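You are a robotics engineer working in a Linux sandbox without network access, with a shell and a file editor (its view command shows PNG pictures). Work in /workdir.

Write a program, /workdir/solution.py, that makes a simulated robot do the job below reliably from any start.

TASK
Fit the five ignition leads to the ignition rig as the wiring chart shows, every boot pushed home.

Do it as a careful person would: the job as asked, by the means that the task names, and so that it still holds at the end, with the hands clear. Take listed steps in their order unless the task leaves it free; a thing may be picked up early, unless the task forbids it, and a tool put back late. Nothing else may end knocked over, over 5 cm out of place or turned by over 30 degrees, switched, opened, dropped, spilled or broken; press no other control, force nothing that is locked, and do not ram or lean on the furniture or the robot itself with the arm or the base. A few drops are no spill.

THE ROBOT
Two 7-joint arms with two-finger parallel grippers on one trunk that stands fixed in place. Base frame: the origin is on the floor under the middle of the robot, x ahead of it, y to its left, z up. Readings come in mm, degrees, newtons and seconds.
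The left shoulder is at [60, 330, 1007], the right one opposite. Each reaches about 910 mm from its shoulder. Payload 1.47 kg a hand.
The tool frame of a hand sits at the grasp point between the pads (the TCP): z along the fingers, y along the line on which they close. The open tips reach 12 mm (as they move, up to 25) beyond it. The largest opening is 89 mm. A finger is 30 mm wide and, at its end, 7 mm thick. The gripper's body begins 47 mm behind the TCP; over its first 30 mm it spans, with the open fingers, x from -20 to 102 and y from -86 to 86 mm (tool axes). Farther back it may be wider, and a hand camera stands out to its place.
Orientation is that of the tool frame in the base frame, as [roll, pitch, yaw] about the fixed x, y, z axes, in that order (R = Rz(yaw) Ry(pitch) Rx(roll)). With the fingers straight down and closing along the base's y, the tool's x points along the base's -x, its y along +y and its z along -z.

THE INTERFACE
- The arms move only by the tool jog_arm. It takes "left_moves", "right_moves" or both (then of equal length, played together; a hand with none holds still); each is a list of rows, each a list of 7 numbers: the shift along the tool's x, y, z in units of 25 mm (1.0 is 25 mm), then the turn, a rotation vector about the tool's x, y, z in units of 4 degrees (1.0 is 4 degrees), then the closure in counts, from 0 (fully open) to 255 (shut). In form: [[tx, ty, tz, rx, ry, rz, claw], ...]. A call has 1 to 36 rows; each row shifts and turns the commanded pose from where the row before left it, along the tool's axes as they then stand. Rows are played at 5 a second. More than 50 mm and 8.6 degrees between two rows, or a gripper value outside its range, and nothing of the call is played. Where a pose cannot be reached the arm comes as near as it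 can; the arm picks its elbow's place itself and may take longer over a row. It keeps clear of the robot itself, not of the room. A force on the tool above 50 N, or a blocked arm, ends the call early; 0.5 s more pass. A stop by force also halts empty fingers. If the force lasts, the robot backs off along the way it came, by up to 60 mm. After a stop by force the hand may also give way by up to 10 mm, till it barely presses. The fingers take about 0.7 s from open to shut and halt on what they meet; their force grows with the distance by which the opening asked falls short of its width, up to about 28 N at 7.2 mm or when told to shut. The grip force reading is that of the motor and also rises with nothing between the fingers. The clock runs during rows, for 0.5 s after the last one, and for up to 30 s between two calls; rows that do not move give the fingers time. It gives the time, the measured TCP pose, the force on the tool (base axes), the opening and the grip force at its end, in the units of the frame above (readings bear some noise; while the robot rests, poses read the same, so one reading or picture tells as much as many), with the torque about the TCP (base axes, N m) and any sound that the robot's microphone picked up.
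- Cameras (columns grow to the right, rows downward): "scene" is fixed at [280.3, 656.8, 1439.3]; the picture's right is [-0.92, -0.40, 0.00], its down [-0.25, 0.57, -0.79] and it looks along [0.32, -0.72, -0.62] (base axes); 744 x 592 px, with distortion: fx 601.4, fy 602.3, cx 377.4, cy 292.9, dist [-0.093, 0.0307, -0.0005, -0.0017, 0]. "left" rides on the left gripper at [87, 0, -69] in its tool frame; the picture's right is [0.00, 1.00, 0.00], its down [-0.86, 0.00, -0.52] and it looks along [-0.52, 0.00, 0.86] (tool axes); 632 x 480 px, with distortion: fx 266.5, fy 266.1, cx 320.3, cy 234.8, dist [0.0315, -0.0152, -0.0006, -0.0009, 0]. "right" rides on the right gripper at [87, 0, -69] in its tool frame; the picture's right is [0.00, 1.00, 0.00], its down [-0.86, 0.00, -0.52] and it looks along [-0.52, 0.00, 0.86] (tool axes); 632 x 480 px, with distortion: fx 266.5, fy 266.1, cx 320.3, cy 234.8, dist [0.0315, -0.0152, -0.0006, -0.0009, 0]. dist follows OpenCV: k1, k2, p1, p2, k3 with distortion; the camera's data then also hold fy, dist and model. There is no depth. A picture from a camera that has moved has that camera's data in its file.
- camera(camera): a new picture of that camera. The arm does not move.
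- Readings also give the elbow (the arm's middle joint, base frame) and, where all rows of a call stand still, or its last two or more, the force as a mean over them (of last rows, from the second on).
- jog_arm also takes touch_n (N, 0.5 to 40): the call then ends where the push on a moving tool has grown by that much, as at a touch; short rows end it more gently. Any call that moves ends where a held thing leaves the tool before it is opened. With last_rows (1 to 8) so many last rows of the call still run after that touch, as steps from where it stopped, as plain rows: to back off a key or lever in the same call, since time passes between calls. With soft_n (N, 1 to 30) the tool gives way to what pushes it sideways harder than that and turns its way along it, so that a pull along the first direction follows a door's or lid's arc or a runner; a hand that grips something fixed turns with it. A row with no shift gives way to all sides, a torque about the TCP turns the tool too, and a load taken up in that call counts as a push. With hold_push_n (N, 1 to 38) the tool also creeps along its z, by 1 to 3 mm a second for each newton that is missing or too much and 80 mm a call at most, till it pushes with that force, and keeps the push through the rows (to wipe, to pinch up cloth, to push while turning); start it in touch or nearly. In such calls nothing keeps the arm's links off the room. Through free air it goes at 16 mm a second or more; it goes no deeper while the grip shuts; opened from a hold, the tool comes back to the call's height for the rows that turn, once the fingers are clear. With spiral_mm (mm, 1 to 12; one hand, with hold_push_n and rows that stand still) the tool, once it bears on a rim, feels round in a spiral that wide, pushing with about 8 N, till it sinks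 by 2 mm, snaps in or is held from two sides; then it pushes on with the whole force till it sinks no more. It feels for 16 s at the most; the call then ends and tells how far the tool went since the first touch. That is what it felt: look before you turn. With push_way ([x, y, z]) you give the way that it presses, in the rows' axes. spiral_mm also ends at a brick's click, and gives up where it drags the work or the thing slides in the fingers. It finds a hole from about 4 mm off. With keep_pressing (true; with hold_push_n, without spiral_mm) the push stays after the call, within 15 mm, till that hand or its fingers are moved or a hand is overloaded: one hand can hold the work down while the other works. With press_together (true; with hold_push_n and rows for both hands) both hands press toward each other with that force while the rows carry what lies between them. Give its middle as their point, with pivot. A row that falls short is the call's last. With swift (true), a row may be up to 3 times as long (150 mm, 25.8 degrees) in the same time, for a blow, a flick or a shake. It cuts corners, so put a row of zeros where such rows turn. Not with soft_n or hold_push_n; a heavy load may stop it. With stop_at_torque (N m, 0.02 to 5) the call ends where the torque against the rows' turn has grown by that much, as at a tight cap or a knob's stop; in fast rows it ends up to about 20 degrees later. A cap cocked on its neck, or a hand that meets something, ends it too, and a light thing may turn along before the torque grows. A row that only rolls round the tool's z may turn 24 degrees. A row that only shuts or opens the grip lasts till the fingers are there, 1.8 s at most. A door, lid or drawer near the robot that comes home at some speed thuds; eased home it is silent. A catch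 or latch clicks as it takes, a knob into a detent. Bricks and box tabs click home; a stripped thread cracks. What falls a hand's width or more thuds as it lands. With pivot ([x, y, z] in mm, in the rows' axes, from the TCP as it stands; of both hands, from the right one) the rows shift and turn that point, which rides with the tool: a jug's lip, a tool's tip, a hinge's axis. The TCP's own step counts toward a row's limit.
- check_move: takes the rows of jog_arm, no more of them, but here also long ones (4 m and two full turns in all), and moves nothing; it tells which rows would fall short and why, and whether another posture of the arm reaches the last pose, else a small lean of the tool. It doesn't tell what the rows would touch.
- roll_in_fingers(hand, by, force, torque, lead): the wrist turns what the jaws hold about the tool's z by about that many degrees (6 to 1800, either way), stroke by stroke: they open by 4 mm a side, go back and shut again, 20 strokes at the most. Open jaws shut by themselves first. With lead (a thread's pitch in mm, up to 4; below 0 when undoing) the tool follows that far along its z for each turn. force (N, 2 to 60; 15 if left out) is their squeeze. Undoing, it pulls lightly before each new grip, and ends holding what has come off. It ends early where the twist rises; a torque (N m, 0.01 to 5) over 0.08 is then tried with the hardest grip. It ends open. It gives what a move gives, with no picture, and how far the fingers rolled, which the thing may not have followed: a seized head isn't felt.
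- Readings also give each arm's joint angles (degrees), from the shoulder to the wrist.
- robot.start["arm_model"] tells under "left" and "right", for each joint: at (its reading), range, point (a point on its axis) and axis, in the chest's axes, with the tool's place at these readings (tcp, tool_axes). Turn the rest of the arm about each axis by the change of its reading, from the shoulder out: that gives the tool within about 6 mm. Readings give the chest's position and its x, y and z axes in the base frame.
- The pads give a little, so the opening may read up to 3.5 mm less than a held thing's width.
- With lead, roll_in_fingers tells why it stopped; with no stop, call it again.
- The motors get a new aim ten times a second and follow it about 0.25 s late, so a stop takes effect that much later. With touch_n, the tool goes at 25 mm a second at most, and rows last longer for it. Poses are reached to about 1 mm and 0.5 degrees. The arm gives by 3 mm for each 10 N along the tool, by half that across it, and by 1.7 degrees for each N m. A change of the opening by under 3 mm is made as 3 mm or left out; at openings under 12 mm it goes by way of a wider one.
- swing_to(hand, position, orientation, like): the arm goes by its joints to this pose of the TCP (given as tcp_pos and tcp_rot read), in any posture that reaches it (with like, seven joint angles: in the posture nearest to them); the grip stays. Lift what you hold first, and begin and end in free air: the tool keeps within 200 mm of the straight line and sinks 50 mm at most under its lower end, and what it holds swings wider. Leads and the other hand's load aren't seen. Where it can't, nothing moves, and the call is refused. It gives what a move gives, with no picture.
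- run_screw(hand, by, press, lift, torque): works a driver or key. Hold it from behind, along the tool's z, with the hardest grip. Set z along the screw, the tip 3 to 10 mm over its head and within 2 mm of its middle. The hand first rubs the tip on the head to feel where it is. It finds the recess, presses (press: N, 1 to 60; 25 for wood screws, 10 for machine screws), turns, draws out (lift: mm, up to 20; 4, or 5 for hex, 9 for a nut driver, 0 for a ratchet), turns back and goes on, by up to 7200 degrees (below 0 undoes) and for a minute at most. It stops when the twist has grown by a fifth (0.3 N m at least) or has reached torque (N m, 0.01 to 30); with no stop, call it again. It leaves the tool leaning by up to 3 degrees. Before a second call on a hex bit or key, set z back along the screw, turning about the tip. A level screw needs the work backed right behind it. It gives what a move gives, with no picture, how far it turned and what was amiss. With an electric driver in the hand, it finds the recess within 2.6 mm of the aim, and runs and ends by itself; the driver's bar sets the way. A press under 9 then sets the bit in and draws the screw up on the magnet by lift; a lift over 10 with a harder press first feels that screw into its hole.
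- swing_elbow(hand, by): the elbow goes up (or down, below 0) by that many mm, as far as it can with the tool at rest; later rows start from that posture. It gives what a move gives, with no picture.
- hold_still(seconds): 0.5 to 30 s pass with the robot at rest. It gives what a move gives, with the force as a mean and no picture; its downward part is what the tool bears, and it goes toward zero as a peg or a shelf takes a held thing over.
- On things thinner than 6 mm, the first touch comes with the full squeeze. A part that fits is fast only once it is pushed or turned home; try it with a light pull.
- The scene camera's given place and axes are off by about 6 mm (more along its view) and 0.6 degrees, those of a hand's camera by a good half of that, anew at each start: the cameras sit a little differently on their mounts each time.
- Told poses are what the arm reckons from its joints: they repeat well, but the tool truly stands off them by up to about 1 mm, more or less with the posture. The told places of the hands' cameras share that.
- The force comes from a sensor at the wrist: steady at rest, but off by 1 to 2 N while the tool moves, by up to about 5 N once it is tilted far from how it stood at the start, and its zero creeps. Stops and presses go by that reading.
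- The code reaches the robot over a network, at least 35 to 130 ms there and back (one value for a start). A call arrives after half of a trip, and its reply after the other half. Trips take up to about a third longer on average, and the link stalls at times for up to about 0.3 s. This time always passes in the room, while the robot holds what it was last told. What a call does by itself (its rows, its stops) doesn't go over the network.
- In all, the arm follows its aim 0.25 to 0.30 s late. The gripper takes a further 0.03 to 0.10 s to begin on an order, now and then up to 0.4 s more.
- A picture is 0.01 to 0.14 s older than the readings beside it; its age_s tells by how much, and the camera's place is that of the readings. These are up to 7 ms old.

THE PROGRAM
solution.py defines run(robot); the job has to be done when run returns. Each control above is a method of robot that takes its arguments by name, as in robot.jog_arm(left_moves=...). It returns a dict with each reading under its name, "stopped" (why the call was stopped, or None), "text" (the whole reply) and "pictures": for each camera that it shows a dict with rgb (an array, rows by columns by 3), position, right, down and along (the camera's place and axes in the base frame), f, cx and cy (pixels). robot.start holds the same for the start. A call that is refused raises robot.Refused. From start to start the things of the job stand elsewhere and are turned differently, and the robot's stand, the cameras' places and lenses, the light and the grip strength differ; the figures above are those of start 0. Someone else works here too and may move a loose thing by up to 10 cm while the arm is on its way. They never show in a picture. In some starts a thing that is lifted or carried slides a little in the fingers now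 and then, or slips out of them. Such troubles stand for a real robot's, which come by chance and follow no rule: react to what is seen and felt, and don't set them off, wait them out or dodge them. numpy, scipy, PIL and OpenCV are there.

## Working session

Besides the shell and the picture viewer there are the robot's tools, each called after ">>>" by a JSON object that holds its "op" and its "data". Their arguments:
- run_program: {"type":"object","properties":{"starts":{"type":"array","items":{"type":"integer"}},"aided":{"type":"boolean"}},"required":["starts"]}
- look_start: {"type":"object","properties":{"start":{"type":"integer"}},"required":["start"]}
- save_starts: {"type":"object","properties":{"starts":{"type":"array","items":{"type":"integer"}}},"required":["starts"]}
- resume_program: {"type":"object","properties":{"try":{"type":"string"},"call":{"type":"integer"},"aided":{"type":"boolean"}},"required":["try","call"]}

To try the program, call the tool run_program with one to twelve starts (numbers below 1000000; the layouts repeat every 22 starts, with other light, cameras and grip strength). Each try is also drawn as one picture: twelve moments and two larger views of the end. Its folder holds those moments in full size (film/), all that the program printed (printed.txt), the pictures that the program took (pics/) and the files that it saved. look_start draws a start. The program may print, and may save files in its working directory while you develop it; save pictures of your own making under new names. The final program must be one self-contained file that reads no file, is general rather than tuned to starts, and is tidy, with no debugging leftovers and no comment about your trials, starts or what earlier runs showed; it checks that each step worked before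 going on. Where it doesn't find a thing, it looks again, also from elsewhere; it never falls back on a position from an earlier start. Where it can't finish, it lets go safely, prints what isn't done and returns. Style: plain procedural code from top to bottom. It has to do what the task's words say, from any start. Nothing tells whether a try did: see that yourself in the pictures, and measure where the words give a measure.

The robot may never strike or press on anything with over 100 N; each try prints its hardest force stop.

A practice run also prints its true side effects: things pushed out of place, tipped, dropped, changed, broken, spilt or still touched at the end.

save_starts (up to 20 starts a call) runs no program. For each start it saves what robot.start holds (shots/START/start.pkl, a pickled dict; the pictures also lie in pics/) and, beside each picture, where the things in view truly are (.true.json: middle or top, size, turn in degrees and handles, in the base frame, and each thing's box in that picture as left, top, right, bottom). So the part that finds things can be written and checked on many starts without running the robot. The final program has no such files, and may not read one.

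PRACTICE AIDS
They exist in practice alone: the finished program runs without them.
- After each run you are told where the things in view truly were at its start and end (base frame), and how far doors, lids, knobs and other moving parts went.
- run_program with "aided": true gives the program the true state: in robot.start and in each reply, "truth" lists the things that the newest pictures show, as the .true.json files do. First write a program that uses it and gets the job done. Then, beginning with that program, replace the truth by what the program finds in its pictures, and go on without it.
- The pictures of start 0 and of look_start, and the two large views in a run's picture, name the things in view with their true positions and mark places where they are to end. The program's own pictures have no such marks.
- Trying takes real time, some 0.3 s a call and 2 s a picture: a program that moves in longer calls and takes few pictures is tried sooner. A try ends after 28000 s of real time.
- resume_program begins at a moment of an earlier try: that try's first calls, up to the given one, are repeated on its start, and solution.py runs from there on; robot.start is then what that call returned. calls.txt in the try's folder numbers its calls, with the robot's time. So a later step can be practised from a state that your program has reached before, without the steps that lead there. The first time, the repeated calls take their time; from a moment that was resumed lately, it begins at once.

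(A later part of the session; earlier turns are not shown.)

```bash
cd /workdir; cat > dev/u.py <<'E'
import pickle,json,cv2,numpy as np,glob,os
from scipy.spatial.transform import Rotation as Rot
def load(s): return pickle.load(open(f'/workdir/shots/{s}/start.pkl','rb'))
def truth(s):
    th={}
    for c in ['scene','left','right']:
        for t in json.load(open(f'/workdir/shots/{s}/pics/000_{c}.true.json'))['things']:
            th[(t['name'],tuple(t['centre']))]=t
    return list(th.values())
def loadpic(png):
    p=json.load(open(png[:-4]+'.json'))
    for k in ['position','right','down','along','dist']: p[k]=np.array(p[k],float)
    p['rgb']=cv2.imread(png)[:,:,::-1].copy()
    return p
def proj(p,P):
    P=np.asarray(P,float); d=P-p['position']
    z=d@p['along']; x=d@p['right']/z; y=d@p['down']/z
    k1,k2,p1,p2,k3=p['dist']; r2=x*x+y*y; g=1+k1*r2+k2*r2*r2
    return np.stack([p['cx']+p['f']*(x*g+2*p1*x*y+p2*(r2+2*x*x)),p['cy']+p['fy']*(y*g+p1*(r2+2*y*y)+2*p2*x*y)],-1)
def ray(p,uv):
    K=np.array([[p['f'],0,p['cx']],[0,p['fy'],p['cy']],[0,0,1]])
    n=cv2.undistortPoints(np.array(uv,float).reshape(-1,1,2),K,np.array(p['dist'],float)).reshape(-1,2)
    d=n[:,:1]*p['right']+n[:,1:]*p['down']+p['along']
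    return d/np.linalg.norm(d,axis=1,keepdims=True)
def onz(p,uv,z):
    d=ray(p,uv); return p['position']+d*((z-p['position'][2])/d[:,2])[:,None]
def tri(obs):
    A=np.zeros((3,3));b=np.zeros(3)
    for p,uv in obs:
        d=ray(p,uv)[0];M=np.eye(3)-np.outer(d,d);A+=M;b+=M@p['position']
    X=np.linalg.solve(A,b)
    return X,[np.round(proj(p,X)-uv,1) for p,uv in obs]
def top(p,z,x0=250,x1=950,y0=-500,y1=600,res=1.0):
    X,Y=np.meshgrid(np.arange(x1,x0,-res),np.arange(y1,y0,-res),indexing='ij')
    uv=proj(p,np.stack([X,Y,X*0+z],-1)).astype(np.float32)
    return cv2.remap(p['rgb'],uv[...,0],uv[...,1],cv2.INTER_CUBIC)
def save(name,im): cv2.imwrite('/workdir/v/'+name+'.png',np.ascontiguousarray(im[:,:,::-1]))
E
cat > dev/t2.py <<'E'
from u import *
d=load(3)
ims=[top(d['pictures'][c],780,res=1.3) for c in ['left','right','scene']]
d=load(14)
ims+=[top(d['pictures']['scene'],780,res=1.3)]
save('a',np.vstack([np.hstack(ims[:2]),np.hstack(ims[2:])]))
E
cd dev; python3 t2.py
```

```text
(no output)
```

View /workdir/v/a.png

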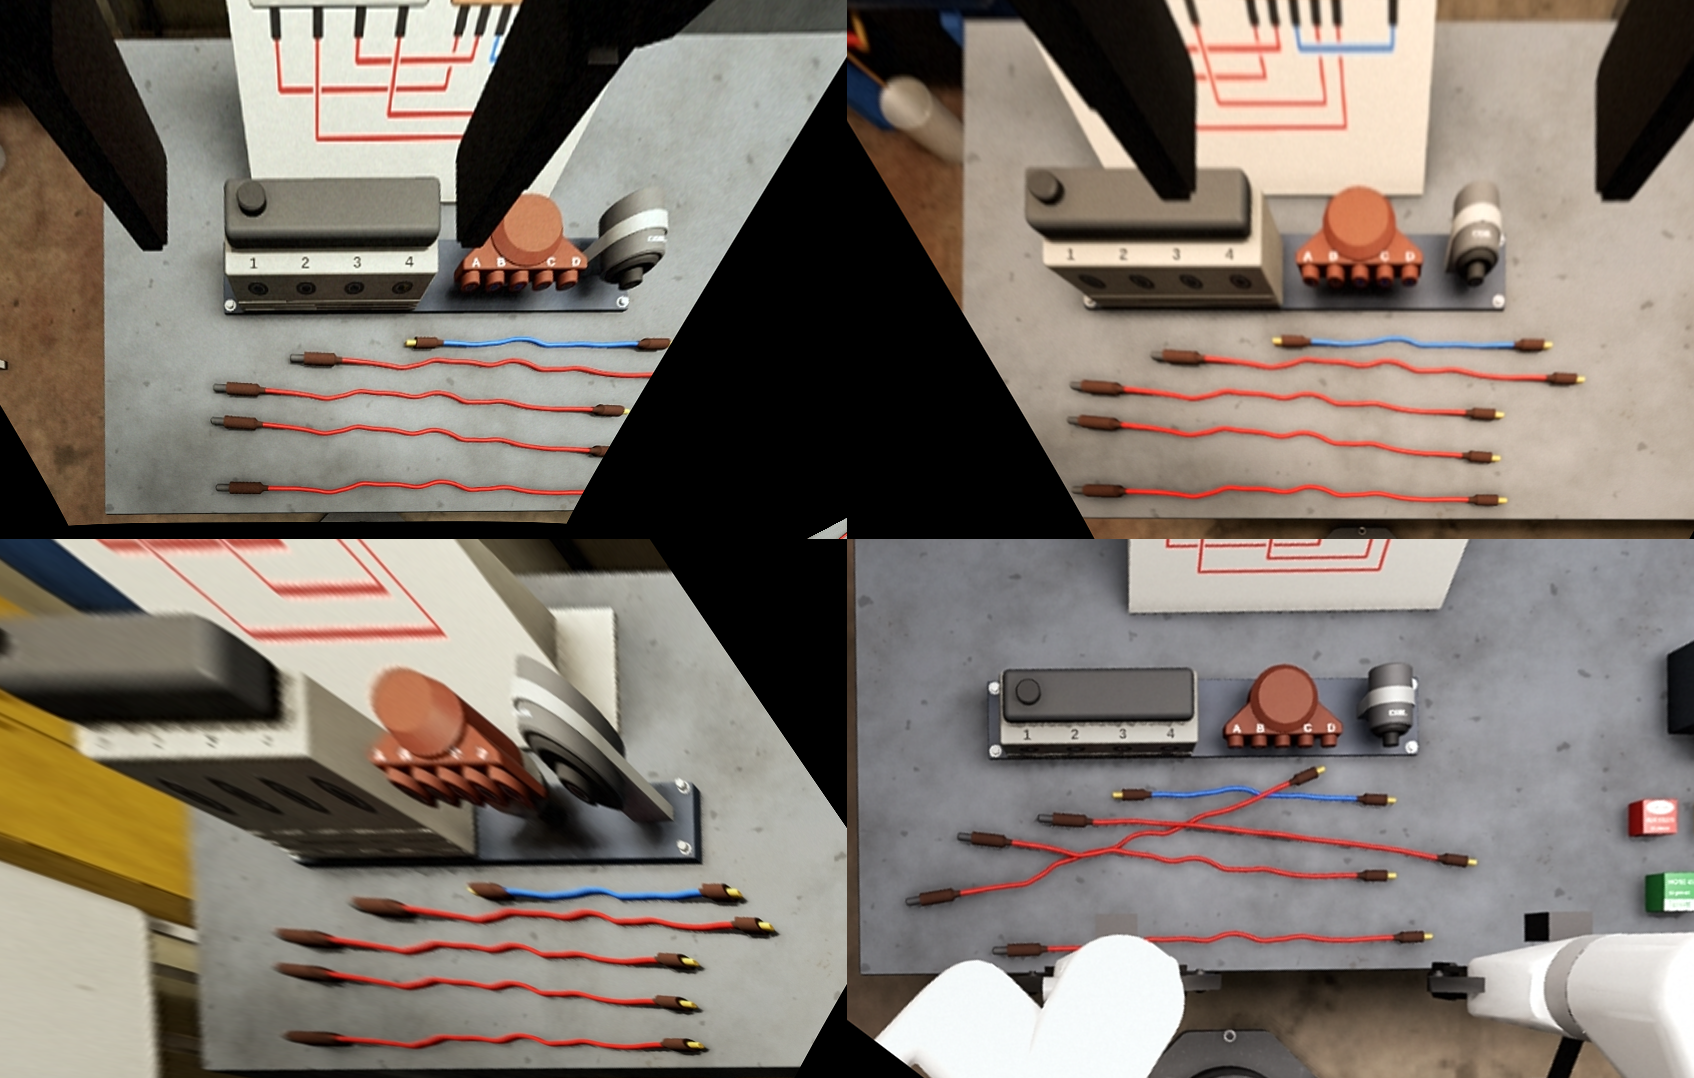

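```bash
cd /workdir; cat > dev/base.py <<'E'
import numpy as np
import cv2
from scipy.spatial.transform import Rotation as Rot

def pose(r, hand):
    return np.array(r[hand + "_tcp_pos"], float), Rot.from_euler("xyz", r[hand + "_tcp_rot"], degrees=True).as_matrix()

def tool(yaw=0.0, lean=0.0, roll=0.0):
    """yaw: heading of tool -x; lean: fingers lean forward; roll about heading"""
    return Rot.from_euler("ZXY", [yaw, roll, -lean], degrees=True).as_matrix() @ np.diag([-1.0, 1.0, -1.0])

def rows_to(p, R, p1, R1, claw, step=40.0, turn=8.0, nmin=1):
    rv = Rot.from_matrix(R.T @ R1).as_rotvec()
    n = max(nmin, int(np.ceil(np.linalg.norm(p1 - p) / step)), int(np.ceil(np.degrees(np.linalg.norm(rv)) / turn)))
    rows = []
    for i in range(n):
        Ri = R @ Rot.from_rotvec(rv * i / n).as_matrix()
        rows.append([*(Ri.T @ (p1 - p) / n / 25.0), *(np.degrees(rv) / n / 4.0), claw])
    return [[float(v) for v in r] for r in rows]

class S: pass
st = S()
def init(robot):
    st.robot = robot; st.r = robot.start
    st.claw = {h: 0 if robot.start[h+'_width']>80 else 255 for h in ('left','right')}
def show(tag, hand):
    r = st.r
    print(tag, 't', r['t'], hand, r[hand+'_tcp_pos'], r[hand+'_tcp_rot'], 'F', r[hand+'_contact_force'], 'T', r[hand+'_wrist_torque'], 'w', r[hand+'_width'], 'g', r[hand+'_grasp_force'], 'q', r[hand+'_joint angles'], 'stop', r['stopped'], [k for k in r if 'sound' in k and r[k]] and [r[k] for k in r if 'sound' in k])
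def go(hand, p1, R1=None, claw=None, step=40.0, turn=8.0, still=0, **kw):
    p, R = pose(st.r, hand)
    if R1 is None: R1 = R
    if claw is not None: st.claw[hand] = claw
    rows = rows_to(p, R, np.array(p1, float), R1, st.claw[hand], step, turn) + [[0,0,0,0,0,0,st.claw[hand]]]*still
    for i in range(0, len(rows), 36):
        st.r = st.robot.jog_arm(**{hand + "_moves": rows[i:i+36]}, **kw)
        if st.r['stopped']: break
    show('go', hand)
    return st.r
def grip(hand, claw):
    st.claw[hand] = claw
    st.r = st.robot.jog_arm(**{hand + "_moves": [[0,0,0,0,0,0,claw]]})
    show('grip', hand)
def snap(cam):
    r = st.robot.camera(camera=cam)
    return r['pictures'][cam]
E
cat > dev/e1.py <<'E'
def run(robot):
    init(robot)
    print(robot.start.get('truth'))
    for y in (220,160,100):
        go('left',[560,y,850],tool(0,10)); print(st.r['text'], st.r.keys(), st.r['pictures'].keys()); snap('left')
    go('left',[500,160,800],tool(0,30)); snap('left')
    go('left',[540,220,800],tool(0,0)); snap('left')
    snap('scene')
    go('left',[450,300,950],tool(0,0))
    for y in (-20,-120,-220):
        go('right',[550,y,850],tool(0,10)); snap('right')
    go('right',[500,-120,800],tool(0,30)); snap('right')
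    go('right',[540,-67,800],tool(0,0)); snap('right')
    go('right',[540,-215,800],tool(0,0)); snap('right')
    go('right',[600,-100,960],tool(0,-20)); snap('right')
    go('right',[425,-235,800],tool(-90,0)); snap('right')
    go('left',[413,305,800],tool(90,0)); snap('left')
    snap('scene')
E
cat dev/base.py dev/e1.py > solution.py
```

```text
(no output)
```

>>> {"op": "run_program", "data": {"starts": [3], "aided": true}}

```text
start 3: the program ran to its end; ended at 28 s after 31 calls; force stops 0; side effects: none; picture: runs/003_start3/film.png
truly, at the start (base frame, mm): plug lead middle [316.0, 24.0, 744.0]; long boot middle [319.0, 298.0, 748.0], turned -1.0 degrees; short boot middle [307.0, -239.0, 747.0], turned -1.0 degrees; plug lead middle [491.0, -82.0, 744.0]; long boot middle [502.0, 192.0, 748.0], turned -3.0 degrees; short boot middle [474.0, -345.0, 747.0], turned -3.0 degrees; plug lead middle [392.0, 32.0, 744.0]; long boot middle [413.0, 305.0, 748.0], turned -5.0 degrees; short boot middle [366.0, -231.0, 747.0], turned -5.0 degrees; plug lead middle [445.0, 28.0, 744.0]; long boot middle [460.0, 301.0, 748.0], turned -4.0 degrees; short boot middle [425.0, -235.0, 747.0], turned -4.0 degrees; coil lead middle [524.0, -132.0, 744.0]; short boot middle [525.0, 36.0, 747.0], turned -1.0 degrees; short boot middle [520.0, -301.0, 747.0], turned -1.0 degrees
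truly, at the end (base frame, mm): plug lead middle [316.0, 24.0, 744.0]; long boot middle [319.0, 298.0, 748.0], turned -1.0 degrees; short boot middle [307.0, -239.0, 747.0], turned -1.0 degrees; plug lead middle [491.0, -82.0, 744.0]; long boot middle [502.0, 192.0, 748.0], turned -3.0 degrees; short boot middle [474.0, -345.0, 747.0], turned -3.0 degrees; plug lead middle [392.0, 32.0, 744.0]; long boot middle [413.0, 305.0, 748.0], turned -5.0 degrees; short boot middle [366.0, -231.0, 747.0], turned -5.0 degrees; plug lead middle [445.0, 28.0, 744.0]; long boot middle [460.0, 301.0, 748.0], turned -4.0 degrees; short boot middle [425.0, -235.0, 747.0], turned -4.0 degrees; coil lead middle [524.0, -132.0, 744.0]; short boot middle [520.0, -301.0, 747.0], turned -1.0 degrees; box of valve collets middle [480.0, -570.0, 756.0], turned -90.0 degrees; box of hose clips middle [380.0, -600.0, 760.0], turned -90.0 degrees
'left_tcp_pos', 'left_tcp_rot', 'left_contact_force', 'left_wrist_torque', 'left_width', 'left_grasp_force', 'left_joint angles', 'left_elbow', 'right_tcp_pos', 'right_tcp_rot', 'right_contact_force', 'right_wrist_torque', 'right_width', 'right_grasp_force', 'right_joint angles', 'right_elbow', "left joints allow a turn about the tool's z of", 'chest position', 'chest axes', 'truth', 'pictures']) dict_keys([])
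go t 5.6 left [500.6, 159.5, 800.1] [-179.8, 30.4, 179.9] F [-0.3, -0.6, 0.4] T [0.09, 0.0, 0.05] w 88.8 g 0.0 q [78.7, 19.5, -52.9, 150.2, -2.8, -9.1, -146.2] stop None []
go t 7.2 left [540.2, 220.1, 800.1] [-179.9, -0.2, 179.9] F [-0.1, 0.2, -0.2] T [-0.01, -0.02, 0.0] w 88.8 g 0.0 q [32.2, 20.0, -19.8, 122.6, 10.9, 39.1, -175.1] stop None []
go t 9.1 left [449.2, 298.8, 950.5] [-180.0, -0.1, -180.0] F [-0.1, 0.4, 0.0] T [-0.04, -0.03, 0.01] w 88.8 g 0.2 q [32.6, -15.6, -26.3, 134.3, -7.9, 60.1, -168.8] stop None []
go t 11.5 right [549.9, -19.3, 850.5] [180.0, 9.8, -179.7] F [0.0, 0.3, -0.2] T [-0.03, -0.01, -0.01] w 88.8 g 0.1 q [42.2, 23.5, -9.1, 108.9, -2.9, 39.7, -144.1] stop None []
go t 13.1 right [549.3, -120.5, 850.3] [-179.9, 10.4, 179.8] F [0.5, -0.1, 0.0] T [0.02, 0.08, 0.0] w 88.8 g 0.0 q [36.9, 15.2, -13.0, 121.8, -1.9, 34.0, -153.5] stop None []
go t 14.3 right [549.7, -219.0, 848.9] [179.9, 9.8, -180.0] F [0.0, 0.2, 0.2] T [-0.02, 0.02, -0.01] w 88.8 g 0.1 q [27.8, 10.3, -14.5, 128.9, 0.7, 31.5, -166.8] stop None []
go t 16.2 right [501.1, -120.5, 800.0] [-179.9, 30.2, -180.0] F [0.2, -0.1, 0.1] T [0.01, 0.02, 0.02] w 88.8 g 0.1 q [75.2, 20.3, -52.7, 142.0, -49.2, -2.9, -102.2] stop None []
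go t 17.7 right [539.3, -66.9, 799.7] [179.9, -0.2, -180.0] F [0.0, 0.1, 0.5] T [0.0, -0.01, 0.0] w 88.8 g 0.0 q [27.9, 27.2, 0.9, 109.7, -0.4, 43.3, -151.0] stop None []
go t 19.2 right [539.7, -214.1, 800.8] [179.8, 0.0, 180.0] F [-0.1, 0.1, 0.0] T [-0.01, 0.0, 0.0] w 88.8 g 0.1 q [14.4, 18.7, -0.9, 122.9, 0.7, 38.4, -167.1] stop None []
go t 21.1 right [600.4, -100.8, 959.0] [-179.7, -20.0, 179.7] F [0.4, -0.2, 0.1] T [0.04, 0.06, -0.02] w 88.8 g 0.1 q [19.1, 45.2, 2.0, 51.2, 5.4, 102.4, -158.8] stop None []
go t 24.4 right [425.6, -234.9, 800.4] [179.9, -0.1, 90.2] F [0.1, 0.0, 0.3] T [0.0, 0.02, 0.01] w 88.8 g 0.1 q [22.9, 0.9, -8.3, 147.8, 0.3, 31.2, -75.9] stop None []
go t 27.4 left [413.3, 305.6, 798.6] [-179.9, 0.1, -89.8] F [0.0, 0.2, 0.0] T [-0.02, -0.02, 0.0] w 88.8 g 0.1 q [22.7, -2.9, -19.0, 152.5, -2.1, 30.1, -84.3] stop None []
```

```bash
cd /workdir; ls runs/003_start3 runs/003_start3/pics; grep -v '^\[{' runs/003_start3/printed.txt | cut -c1-400 | head -30; cat runs/003_start3/calls.txt | head -20 | cut -c1-200
cat > dev/mont.py <<'E'
import sys,cv2,numpy as np
# mont.py out cols scale files...
out,cols,sc=sys.argv[1],int(sys.argv[2]),float(sys.argv[3]); ims=[]
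for f in sys.argv[4:]:
    im=cv2.imread(f)
    if '_left' in f or '_right' in f: im=im[::-1,::-1].copy()
    im=cv2.resize(im,(int(632*sc),int(480*sc)),interpolation=cv2.INTER_AREA if sc<1 else cv2.INTER_CUBIC)
    cv2.putText(im,f.split('/')[-1][:-4],(5,20),0,0.6,(0,255,0),2); ims.append(im)
while len(ims)%cols: ims.append(ims[0]*0)
cv2.imwrite('/workdir/v/'+out+'.png',np.vstack([np.hstack(ims[i:i+cols]) for i in range(0,len(ims),cols)]))
E
python3 dev/mont.py a 3 1 $(ls runs/003_start3/pics/*.png | tail -16 | head -6);python3 dev/mont.py b 3 1 $(ls runs/003_start3/pics/*.png | tail -10|head -9)
```

```text
runs/003_start3:
calls.txt
film
film.png
pics
printed.txt
solution.py

runs/003_start3/pics:
000_left.json
000_left.png
000_right.json
000_right.png
000_scene.json
000_scene.png
002_left.json
002_left.png
004_left.json
004_left.png
006_left.json
006_left.png
009_left.json
009_left.png
011_left.json
011_left.png
012_scene.json
012_scene.png
015_right.json
015_right.png
018_right.json
018_right.png
020_right.json
020_right.png
022_right.json
022_right.png
024_right.json
024_right.png
027_right.json
027_right.png
029_right.json
029_right.png
032_right.json
032_right.png
034_left.json
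034_left.png
035_scene.json
035_scene.png
go t 2.0 left [560.0, 219.3, 849.7] [179.9, 9.7, -180.0] F [-0.2, -0.5, 0.0] T [0.03, -0.05, 0.03] w 88.8 g 0.1 q [50.8, 14.6, -38.2, 126.3, 12.0, 33.2, -175.3] stop None []
t: 2.0
left_tcp_pos: [560.0, 219.3, 849.7]
left_tcp_rot: [179.9, 9.7, -180.0]
left_contact_force: [-0.2, -0.5, 0.0]
left_wrist_torque: [0.03, -0.05, 0.03]
left_width: 88.8
left_grasp_force: 0.1
left_joint angles: [50.8, 14.6, -38.2, 126.3, 12.0, 33.2, -175.3]
left_elbow: [157.0, 261.9, 1280.1]
right_tcp_pos: [378.1, -102.2, 1118.0]
right_tcp_rot: [-180.0, 0.0, 180.0]
right_contact_force: [0.1, -0.1, 0.0]
right_wrist_torque: [0.01, 0.02, 0.0]
right_width: 88.8
right_grasp_force: 0.1
right_joint angles: [46.9, -16.3, -9.2, 108.7, -2.6, 87.4, -141.9]
right_elbow: [44.0, -359.9, 1303.1]
left joints allow a turn about the tool's z of: [0.0, -360.0]
chest position: [0.2, -0.3, 1006.9]
chest axes: [[1.0, 0.0, -0.0001], [0.0, 1.0, 0.0001], [0.0001, -0.0001, 1.0]] dict_keys(['stopped', 'text', 't', 'left_tcp_pos', 'left_tcp_rot', 'left_contact_force', 'left_wrist_torque', 'left_width', 'left_grasp_force', 'left_joint angles', 'left_elbow', 'right_tcp_pos', 'right_tcp_rot', 'right_contact_force', 'right_wrist_torque', 'right_width', 'right_grasp_force', 'right_joint angles', 'right
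go t 3.2 left [559.2, 161.0, 850.3] [-179.8, 10.3, -180.0] F [-0.3, 0.1, 0.1] T [-0.01, -0.04, 0.0] w 88.8 g 0.0 q [54.0, 16.8, -35.1, 123.2, 11.1, 33.7, -167.9] stop None []
t: 3.2
left_tcp_pos: [559.2, 161.0, 850.3]
left_tcp_rot: [-179.8, 10.3, -180.0]
left_contact_force: [-0.3, 0.1, 0.1]
left_wrist_torque: [-0.01, -0.04, 0.0]
left_width: 88.8
left_grasp_force: 0.0
left_joint angles: [54.0, 16.8, -35.1, 123.2, 11.1, 33.7, -167.9]
1 2.0 s jog_arm
2 2.1 s camera
3 3.2 s jog_arm
4 3.3 s camera
5 4.3 s jog_arm
6 4.3 s camera
7 5.6 s jog_arm
8 5.6 s camera
9 7.2 s jog_arm
10 7.4 s camera
11 7.5 s camera
12 9.1 s jog_arm
13 11.5 s jog_arm
14 11.6 s camera
15 13.1 s jog_arm
16 13.1 s camera
17 14.3 s jog_arm
18 14.4 s camera
19 16.2 s jog_arm
20 16.2 s camera
```

View /workdir/v/a.png

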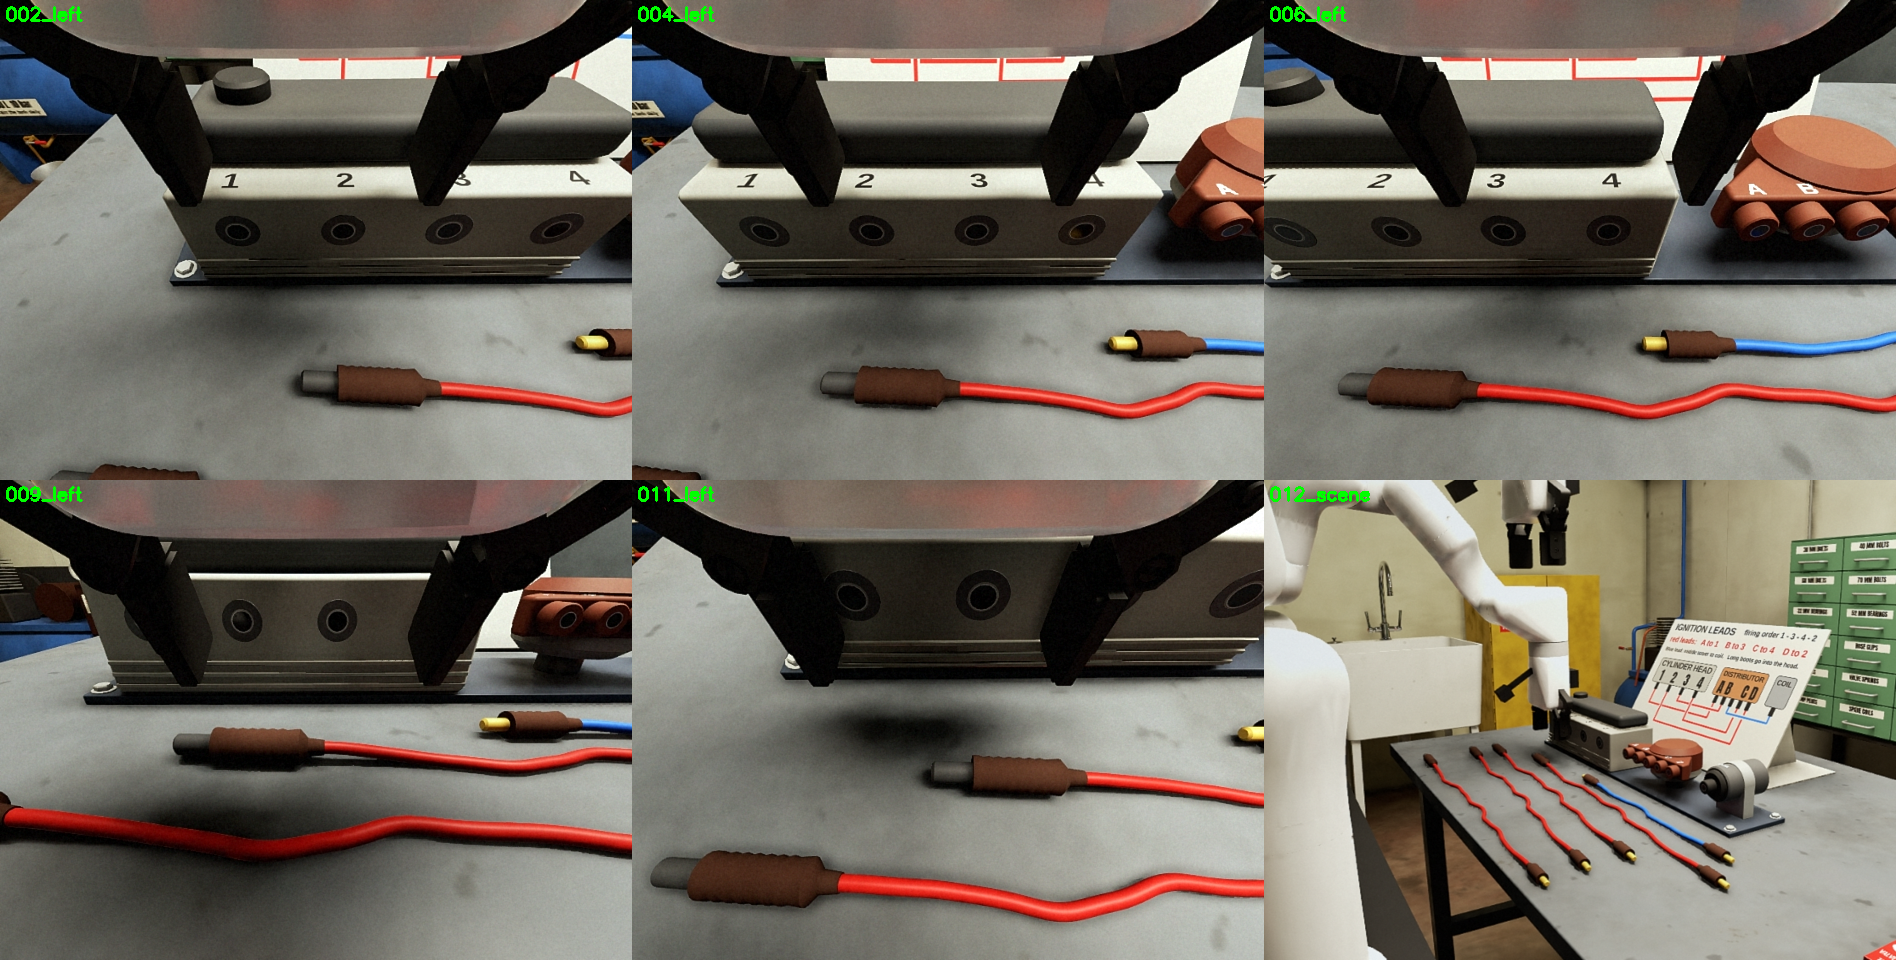

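View /workdir/v/b.png

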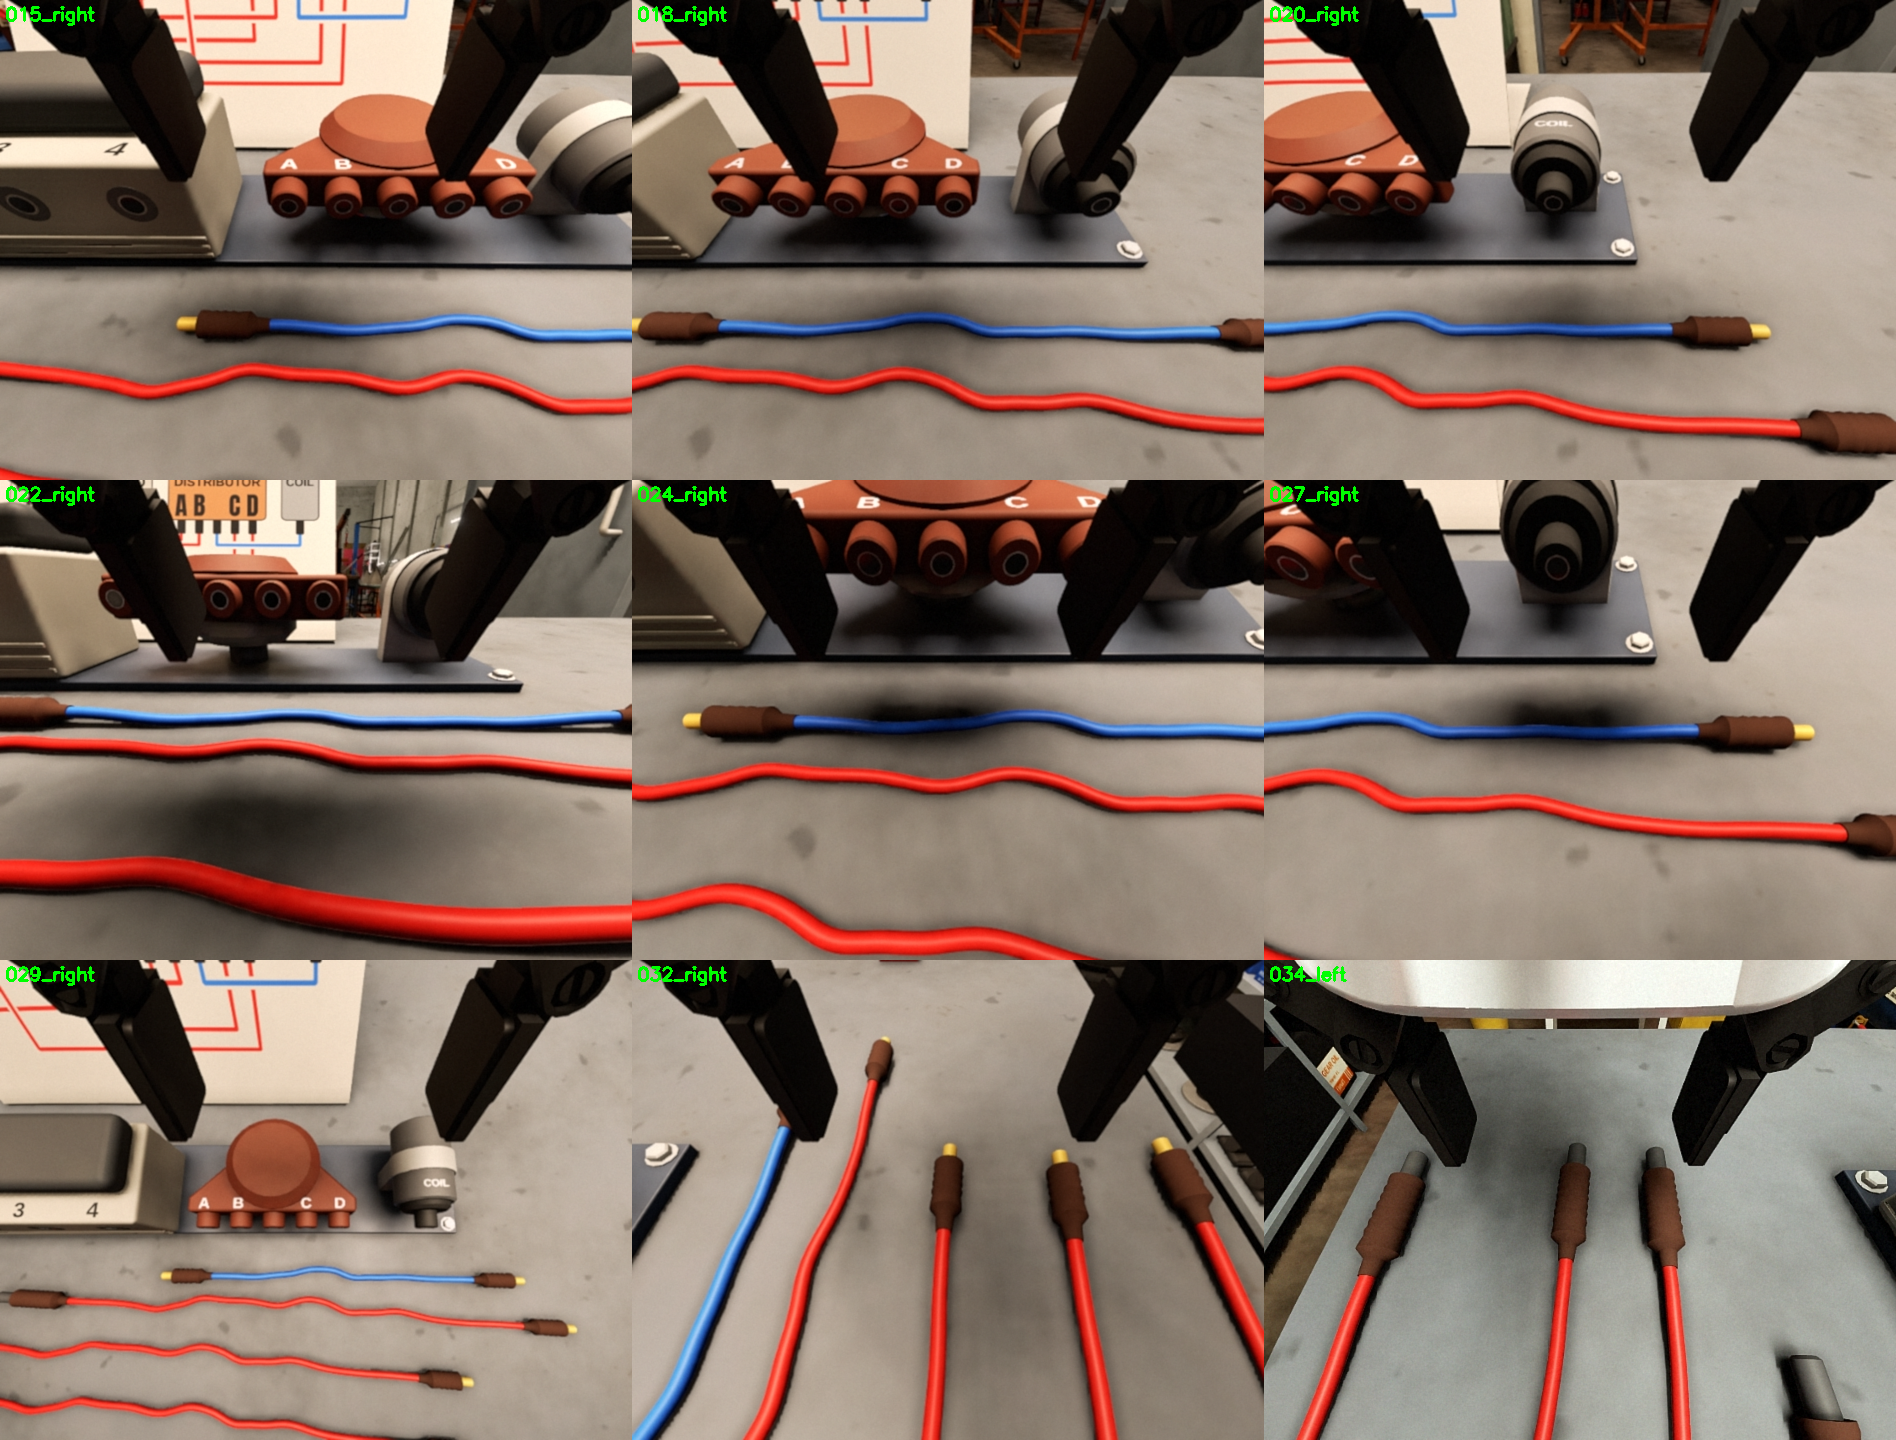

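```bash
cd /workdir/dev; cat > t3.py <<'E'
from u import *
for s in list(range(0,16)):
    d=load(s); out=''
    for h in ['left','right']:
        p=d['pictures'][h]; R=Rot.from_euler('xyz',d[h+'_tcp_rot'],degrees=True).as_matrix()
        a=R.T@p['along']
        out+=f"{h} {np.round(R.T@(p['position']-d[h+'_tcp_pos']))} tilt {np.degrees(np.arctan2(-a[0],a[2])):.1f} {a[1]:.3f} {np.round(R.T@p['right'],2)} f {p['f']} {p['rgb'].shape[:2]} | "
    p=d['pictures']['scene']
    print(s,out,p['position'],p['f'],p['rgb'].shape[:2])
E
python3 t3.py
cat > crop.py <<'E'
import sys,cv2,numpy as np
# crop.py out scale cols file:x0,y0,w,h ...   (raw orientation, with grid)
out,sc,cols=sys.argv[1],int(sys.argv[2]),int(sys.argv[3]); ims=[]
for a in sys.argv[4:]:
    f,b=a.split(':'); x,y,w,h=map(int,b.split(','))
    im=cv2.imread(f)[y:y+h,x:x+w]; im=(255*(im/255.)**0.6).astype(np.uint8)
    im=cv2.resize(im,None,fx=sc,fy=sc,interpolation=cv2.INTER_CUBIC)
    for u in range((x+19)//20*20,x+w,20): cv2.putText(im,str(u),(int((u-x+.5)*sc),10),0,0.35,(0,255,0),1); cv2.line(im,(int((u-x+.5)*sc),0),(int((u-x+.5)*sc),16),(0,255,0))
    for u in range((y+19)//20*20,y+h,20): cv2.putText(im,str(u),(0,int((u-y+.5)*sc)),0,0.35,(0,255,0),1); cv2.line(im,(0,int((u-y+.5)*sc)),(16,int((u-y+.5)*sc)),(0,255,0))
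    ims.append(im)
W=max(i.shape[1] for i in ims);H=max(i.shape[0] for i in ims)
ims=[np.pad(i,((0,H-i.shape[0]),(0,W-i.shape[1]),(0,0))) for i in ims]
while len(ims)%cols: ims.append(ims[0]*0)
cv2.imwrite('/workdir/v/'+out+'.png',np.vstack([np.hstack(ims[i:i+cols]) for i in range(0,len(ims),cols)]))
E
P=../runs/003_start3/pics; python3 crop.py a 5 2 $P/024_right.png:220,350,180,100 $P/022_right.png:280,310,180,100 $P/027_right.png:260,360,180,100 $P/011_left.png:200,320,180,100 $P/006_left.png:10,210,180,100 $P/009_left.png:10,310,180,100
```

```text
0 left [ 86.   0. -70.] tilt 31.1 0.001 [-0.  1. -0.] f 266.5 (480, 632) | right [ 88.  -1. -69.] tilt 31.1 0.000 [-0.  1. -0.] f 266.5 (480, 632) |  [ 280.3  656.8 1439.3] 601.4 (592, 744)
1 left [ 86.   1. -70.] tilt 31.1 -0.000 [0. 1. 0.] f 266.5 (480, 632) | right [ 88.  -1. -69.] tilt 31.2 -0.000 [-0.  1.  0.] f 266.5 (480, 632) |  [ 394.2 -717.7 1476.6] 578.8 (592, 744)
2 left [ 86.   0. -70.] tilt 31.2 0.001 [ 0.  1. -0.] f 266.5 (480, 632) | right [ 88.  -0. -69.] tilt 31.2 0.001 [ 0.  1. -0.] f 266.5 (480, 632) |  [ 286.6 -652.2 1522.2] 583.3 (592, 744)
3 left [ 87.   1. -70.] tilt 31.1 -0.001 [0. 1. 0.] f 266.5 (480, 632) | right [ 88.  -0. -69.] tilt 31.2 -0.001 [-0.  1.  0.] f 266.5 (480, 632) |  [  70.2 -801.  1078.2] 702.5 (592, 744)
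4 left [ 86.   0. -70.] tilt 31.0 -0.001 [0. 1. 0.] f 266.5 (480, 632) | right [ 87.  -0. -69.] tilt 31.0 -0.001 [0. 1. 0.] f 266.5 (480, 632) |  [  13.6  700.1 1361. ] 548.7 (592, 744)
5 left [ 86.   1. -70.] tilt 31.3 -0.000 [-0.  1. -0.] f 266.5 (480, 632) | right [ 88.  -1. -69.] tilt 31.2 0.001 [ 0.  1. -0.] f 266.5 (480, 632) |  [ 252.8 -619.5 1453.8] 616.0 (592, 744)
6 left [ 86.   1. -70.] tilt 31.1 -0.001 [-0.  1.  0.] f 266.5 (480, 632) | right [ 88.  -0. -69.] tilt 31.2 -0.000 [-0.  1.  0.] f 266.5 (480, 632) |  [ 336.6  631.4 1491.1] 559.3 (592, 744)
7 left [ 86.   0. -70.] tilt 31.1 0.002 [ 0.  1. -0.] f 266.5 (480, 632) | right [ 87.  -0. -69.] tilt 31.1 0.001 [ 0.  1. -0.] f 266.5 (480, 632) |  [ 230.7  775.1 1389.1] 580.7 (592, 744)
8 left [ 86.   0. -70.] tilt 31.1 0.001 [ 0.  1. -0.] f 266.5 (480, 632) | right [ 88.  -1. -69.] tilt 31.1 0.002 [-0.  1. -0.] f 266.5 (480, 632) |  [ 457.7  805.6 1409.7] 575.3 (592, 744)
9 left [ 86.   0. -70.] tilt 31.1 -0.000 [-0.  1.  0.] f 266.5 (480, 632) | right [ 87.  -0. -69.] tilt 31.2 -0.001 [-0.  1.  0.] f 266.5 (480, 632) |  [ 381.3  693.8 1556.4] 561.7 (592, 744)
10 left [ 86.   0. -70.] tilt 31.1 0.001 [-0.  1. -0.] f 266.5 (480, 632) | right [ 88.  -1. -69.] tilt 31.1 0.001 [ 0.  1. -0.] f 266.5 (480, 632) |  [ 345.9 -782.8 1069.8] 640.2 (592, 744)
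11 left [ 87.   0. -70.] tilt 31.3 -0.001 [0. 1. 0.] f 266.5 (480, 632) | right [ 88.  -0. -69.] tilt 31.3 0.000 [0. 1. 0.] f 266.5 (480, 632) |  [ 244.3  949.4 1678.2] 724.2 (592, 744)
12 left [ 86.   1. -70.] tilt 31.1 -0.001 [0. 1. 0.] f 266.5 (480, 632) | right [ 87.  -0. -69.] tilt 31.1 -0.001 [0. 1. 0.] f 266.5 (480, 632) |  [ 435.1  734.1 1566.8] 579.8 (592, 744)
13 left [ 86.   1. -70.] tilt 31.1 -0.001 [-0.  1.  0.] f 266.5 (480, 632) | right [ 88.  -0. -69.] tilt 31.1 -0.000 [0. 1. 0.] f 266.5 (480, 632) |  [ -96.9 1066.  1592.8] 724.2 (592, 744)
14 left [ 86.   0. -70.] tilt 31.2 0.001 [ 0.  1. -0.] f 266.5 (480, 632) | right [ 88.  -0. -69.] tilt 31.2 0.001 [ 0.  1. -0.] f 266.5 (480, 632) |  [ 411.9  256.1 1842.6] 573.8 (592, 744)
15 left [ 86.   0. -70.] tilt 31.2 -0.000 [-0.  1.  0.] f 266.5 (480, 632) | right [ 88.   0. -69.] tilt 31.3 -0.001 [-0.  1.  0.] f 266.5 (480, 632) |  [ 295.1 -721.1 1351.5] 570.6 (592, 744)
```

View /workdir/v/a.png

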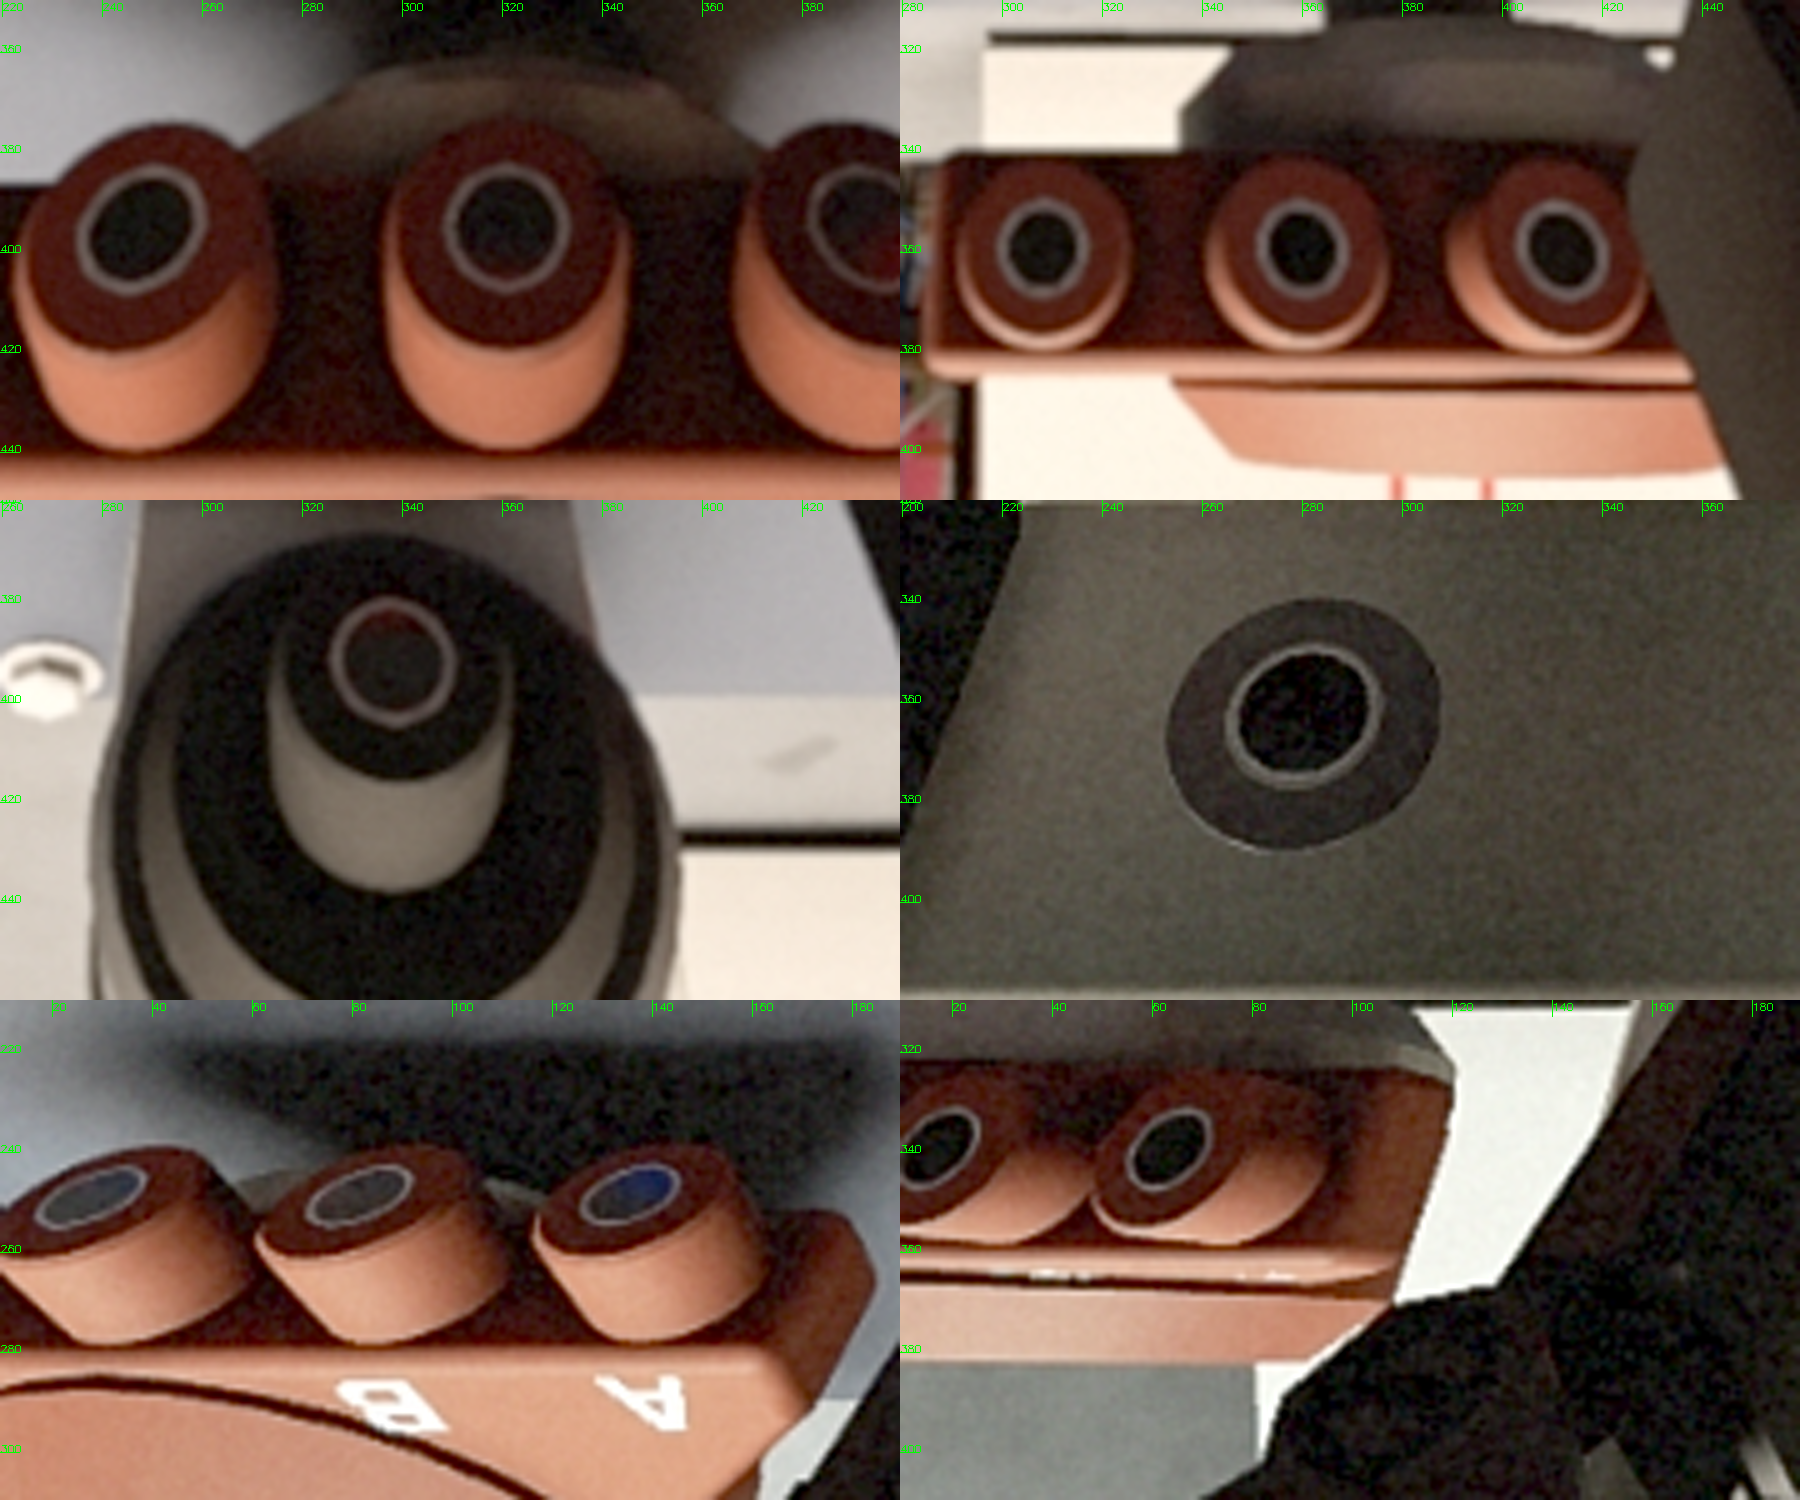

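```bash
cd /workdir/dev; cat > t4.py <<'E'
from u import *
P='../runs/003_start3/pics/'
L=lambda n:loadpic(P+n+'.png')
print(tri([(L('024_right'),(321,396)),(L('022_right'),(412,360)),(L('015_right'),(233,274)),(L('018_right'),(418,274))]))
print(tri([(L('024_right'),(248,396)),(L('022_right'),(360,360)),(L('015_right'),(179,274)),(L('018_right'),(364,274))]))
print('coil',tri([(L('027_right'),(338,392.5)),(L('020_right'),(631-(1553-1264),479-203)),(L('018_right'),(631-(1105-632),479-203))]))
print('h2',tri([(L('011_left'),(280,363.5)),(L('002_left'),(631-343,479-230)),(L('004_left'),(631-(872-632),479-230)),(L('009_left'),(631-240,479-(621-480)))]))
print('h3',tri([(L('006_left'),(631-(1503-1264),479-231)),(L('002_left'),(631-449,479-230)),(L('004_left'),(631-(976-632),479-230)),(L('009_left'),(631-338,479-(621-480)))]))
print('A left',tri([(L('006_left'),(135.5,249.5)),(L('009_left'),(63,340))]))
E
python3 t4.py
```

```text
(array([565.77371273, -67.4297722 , 806.05410069]), [array([-0.8, -6.7]), array([0.1, 2.7]), array([1.3, 1.4]), array([-0.4,  0.7])])
(array([566.151856  , -97.49428303, 805.88641723]), [array([ 0.5, -6.3]), array([0.8, 2. ]), array([0.5, 1.6]), array([-1. ,  0.9])])
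coil (array([ 562.71204638, -208.37965793,  809.20251708]), [array([ 0.2, -1.9]), array([0.2, 1.1]), array([-0.5,  0.1])])
h2 (array([568.24240294, 202.15124496, 793.65353192]), [array([ 0.3, -1.2]), array([1.4, 1.2]), array([ 1.3, -1.6]), array([-2.6,  1. ])])
h3 (array([568.98672481, 141.65215554, 793.20151227]), [array([ 1. , -0.3]), array([1.1, 1.8]), array([-0.2, -1.4]), array([-1.5,  0.1])])
A left (array([571.28791334,  -3.9957752 , 793.57335164]), [array([3.1, 1.2]), array([-3.5, -0. ])])
```

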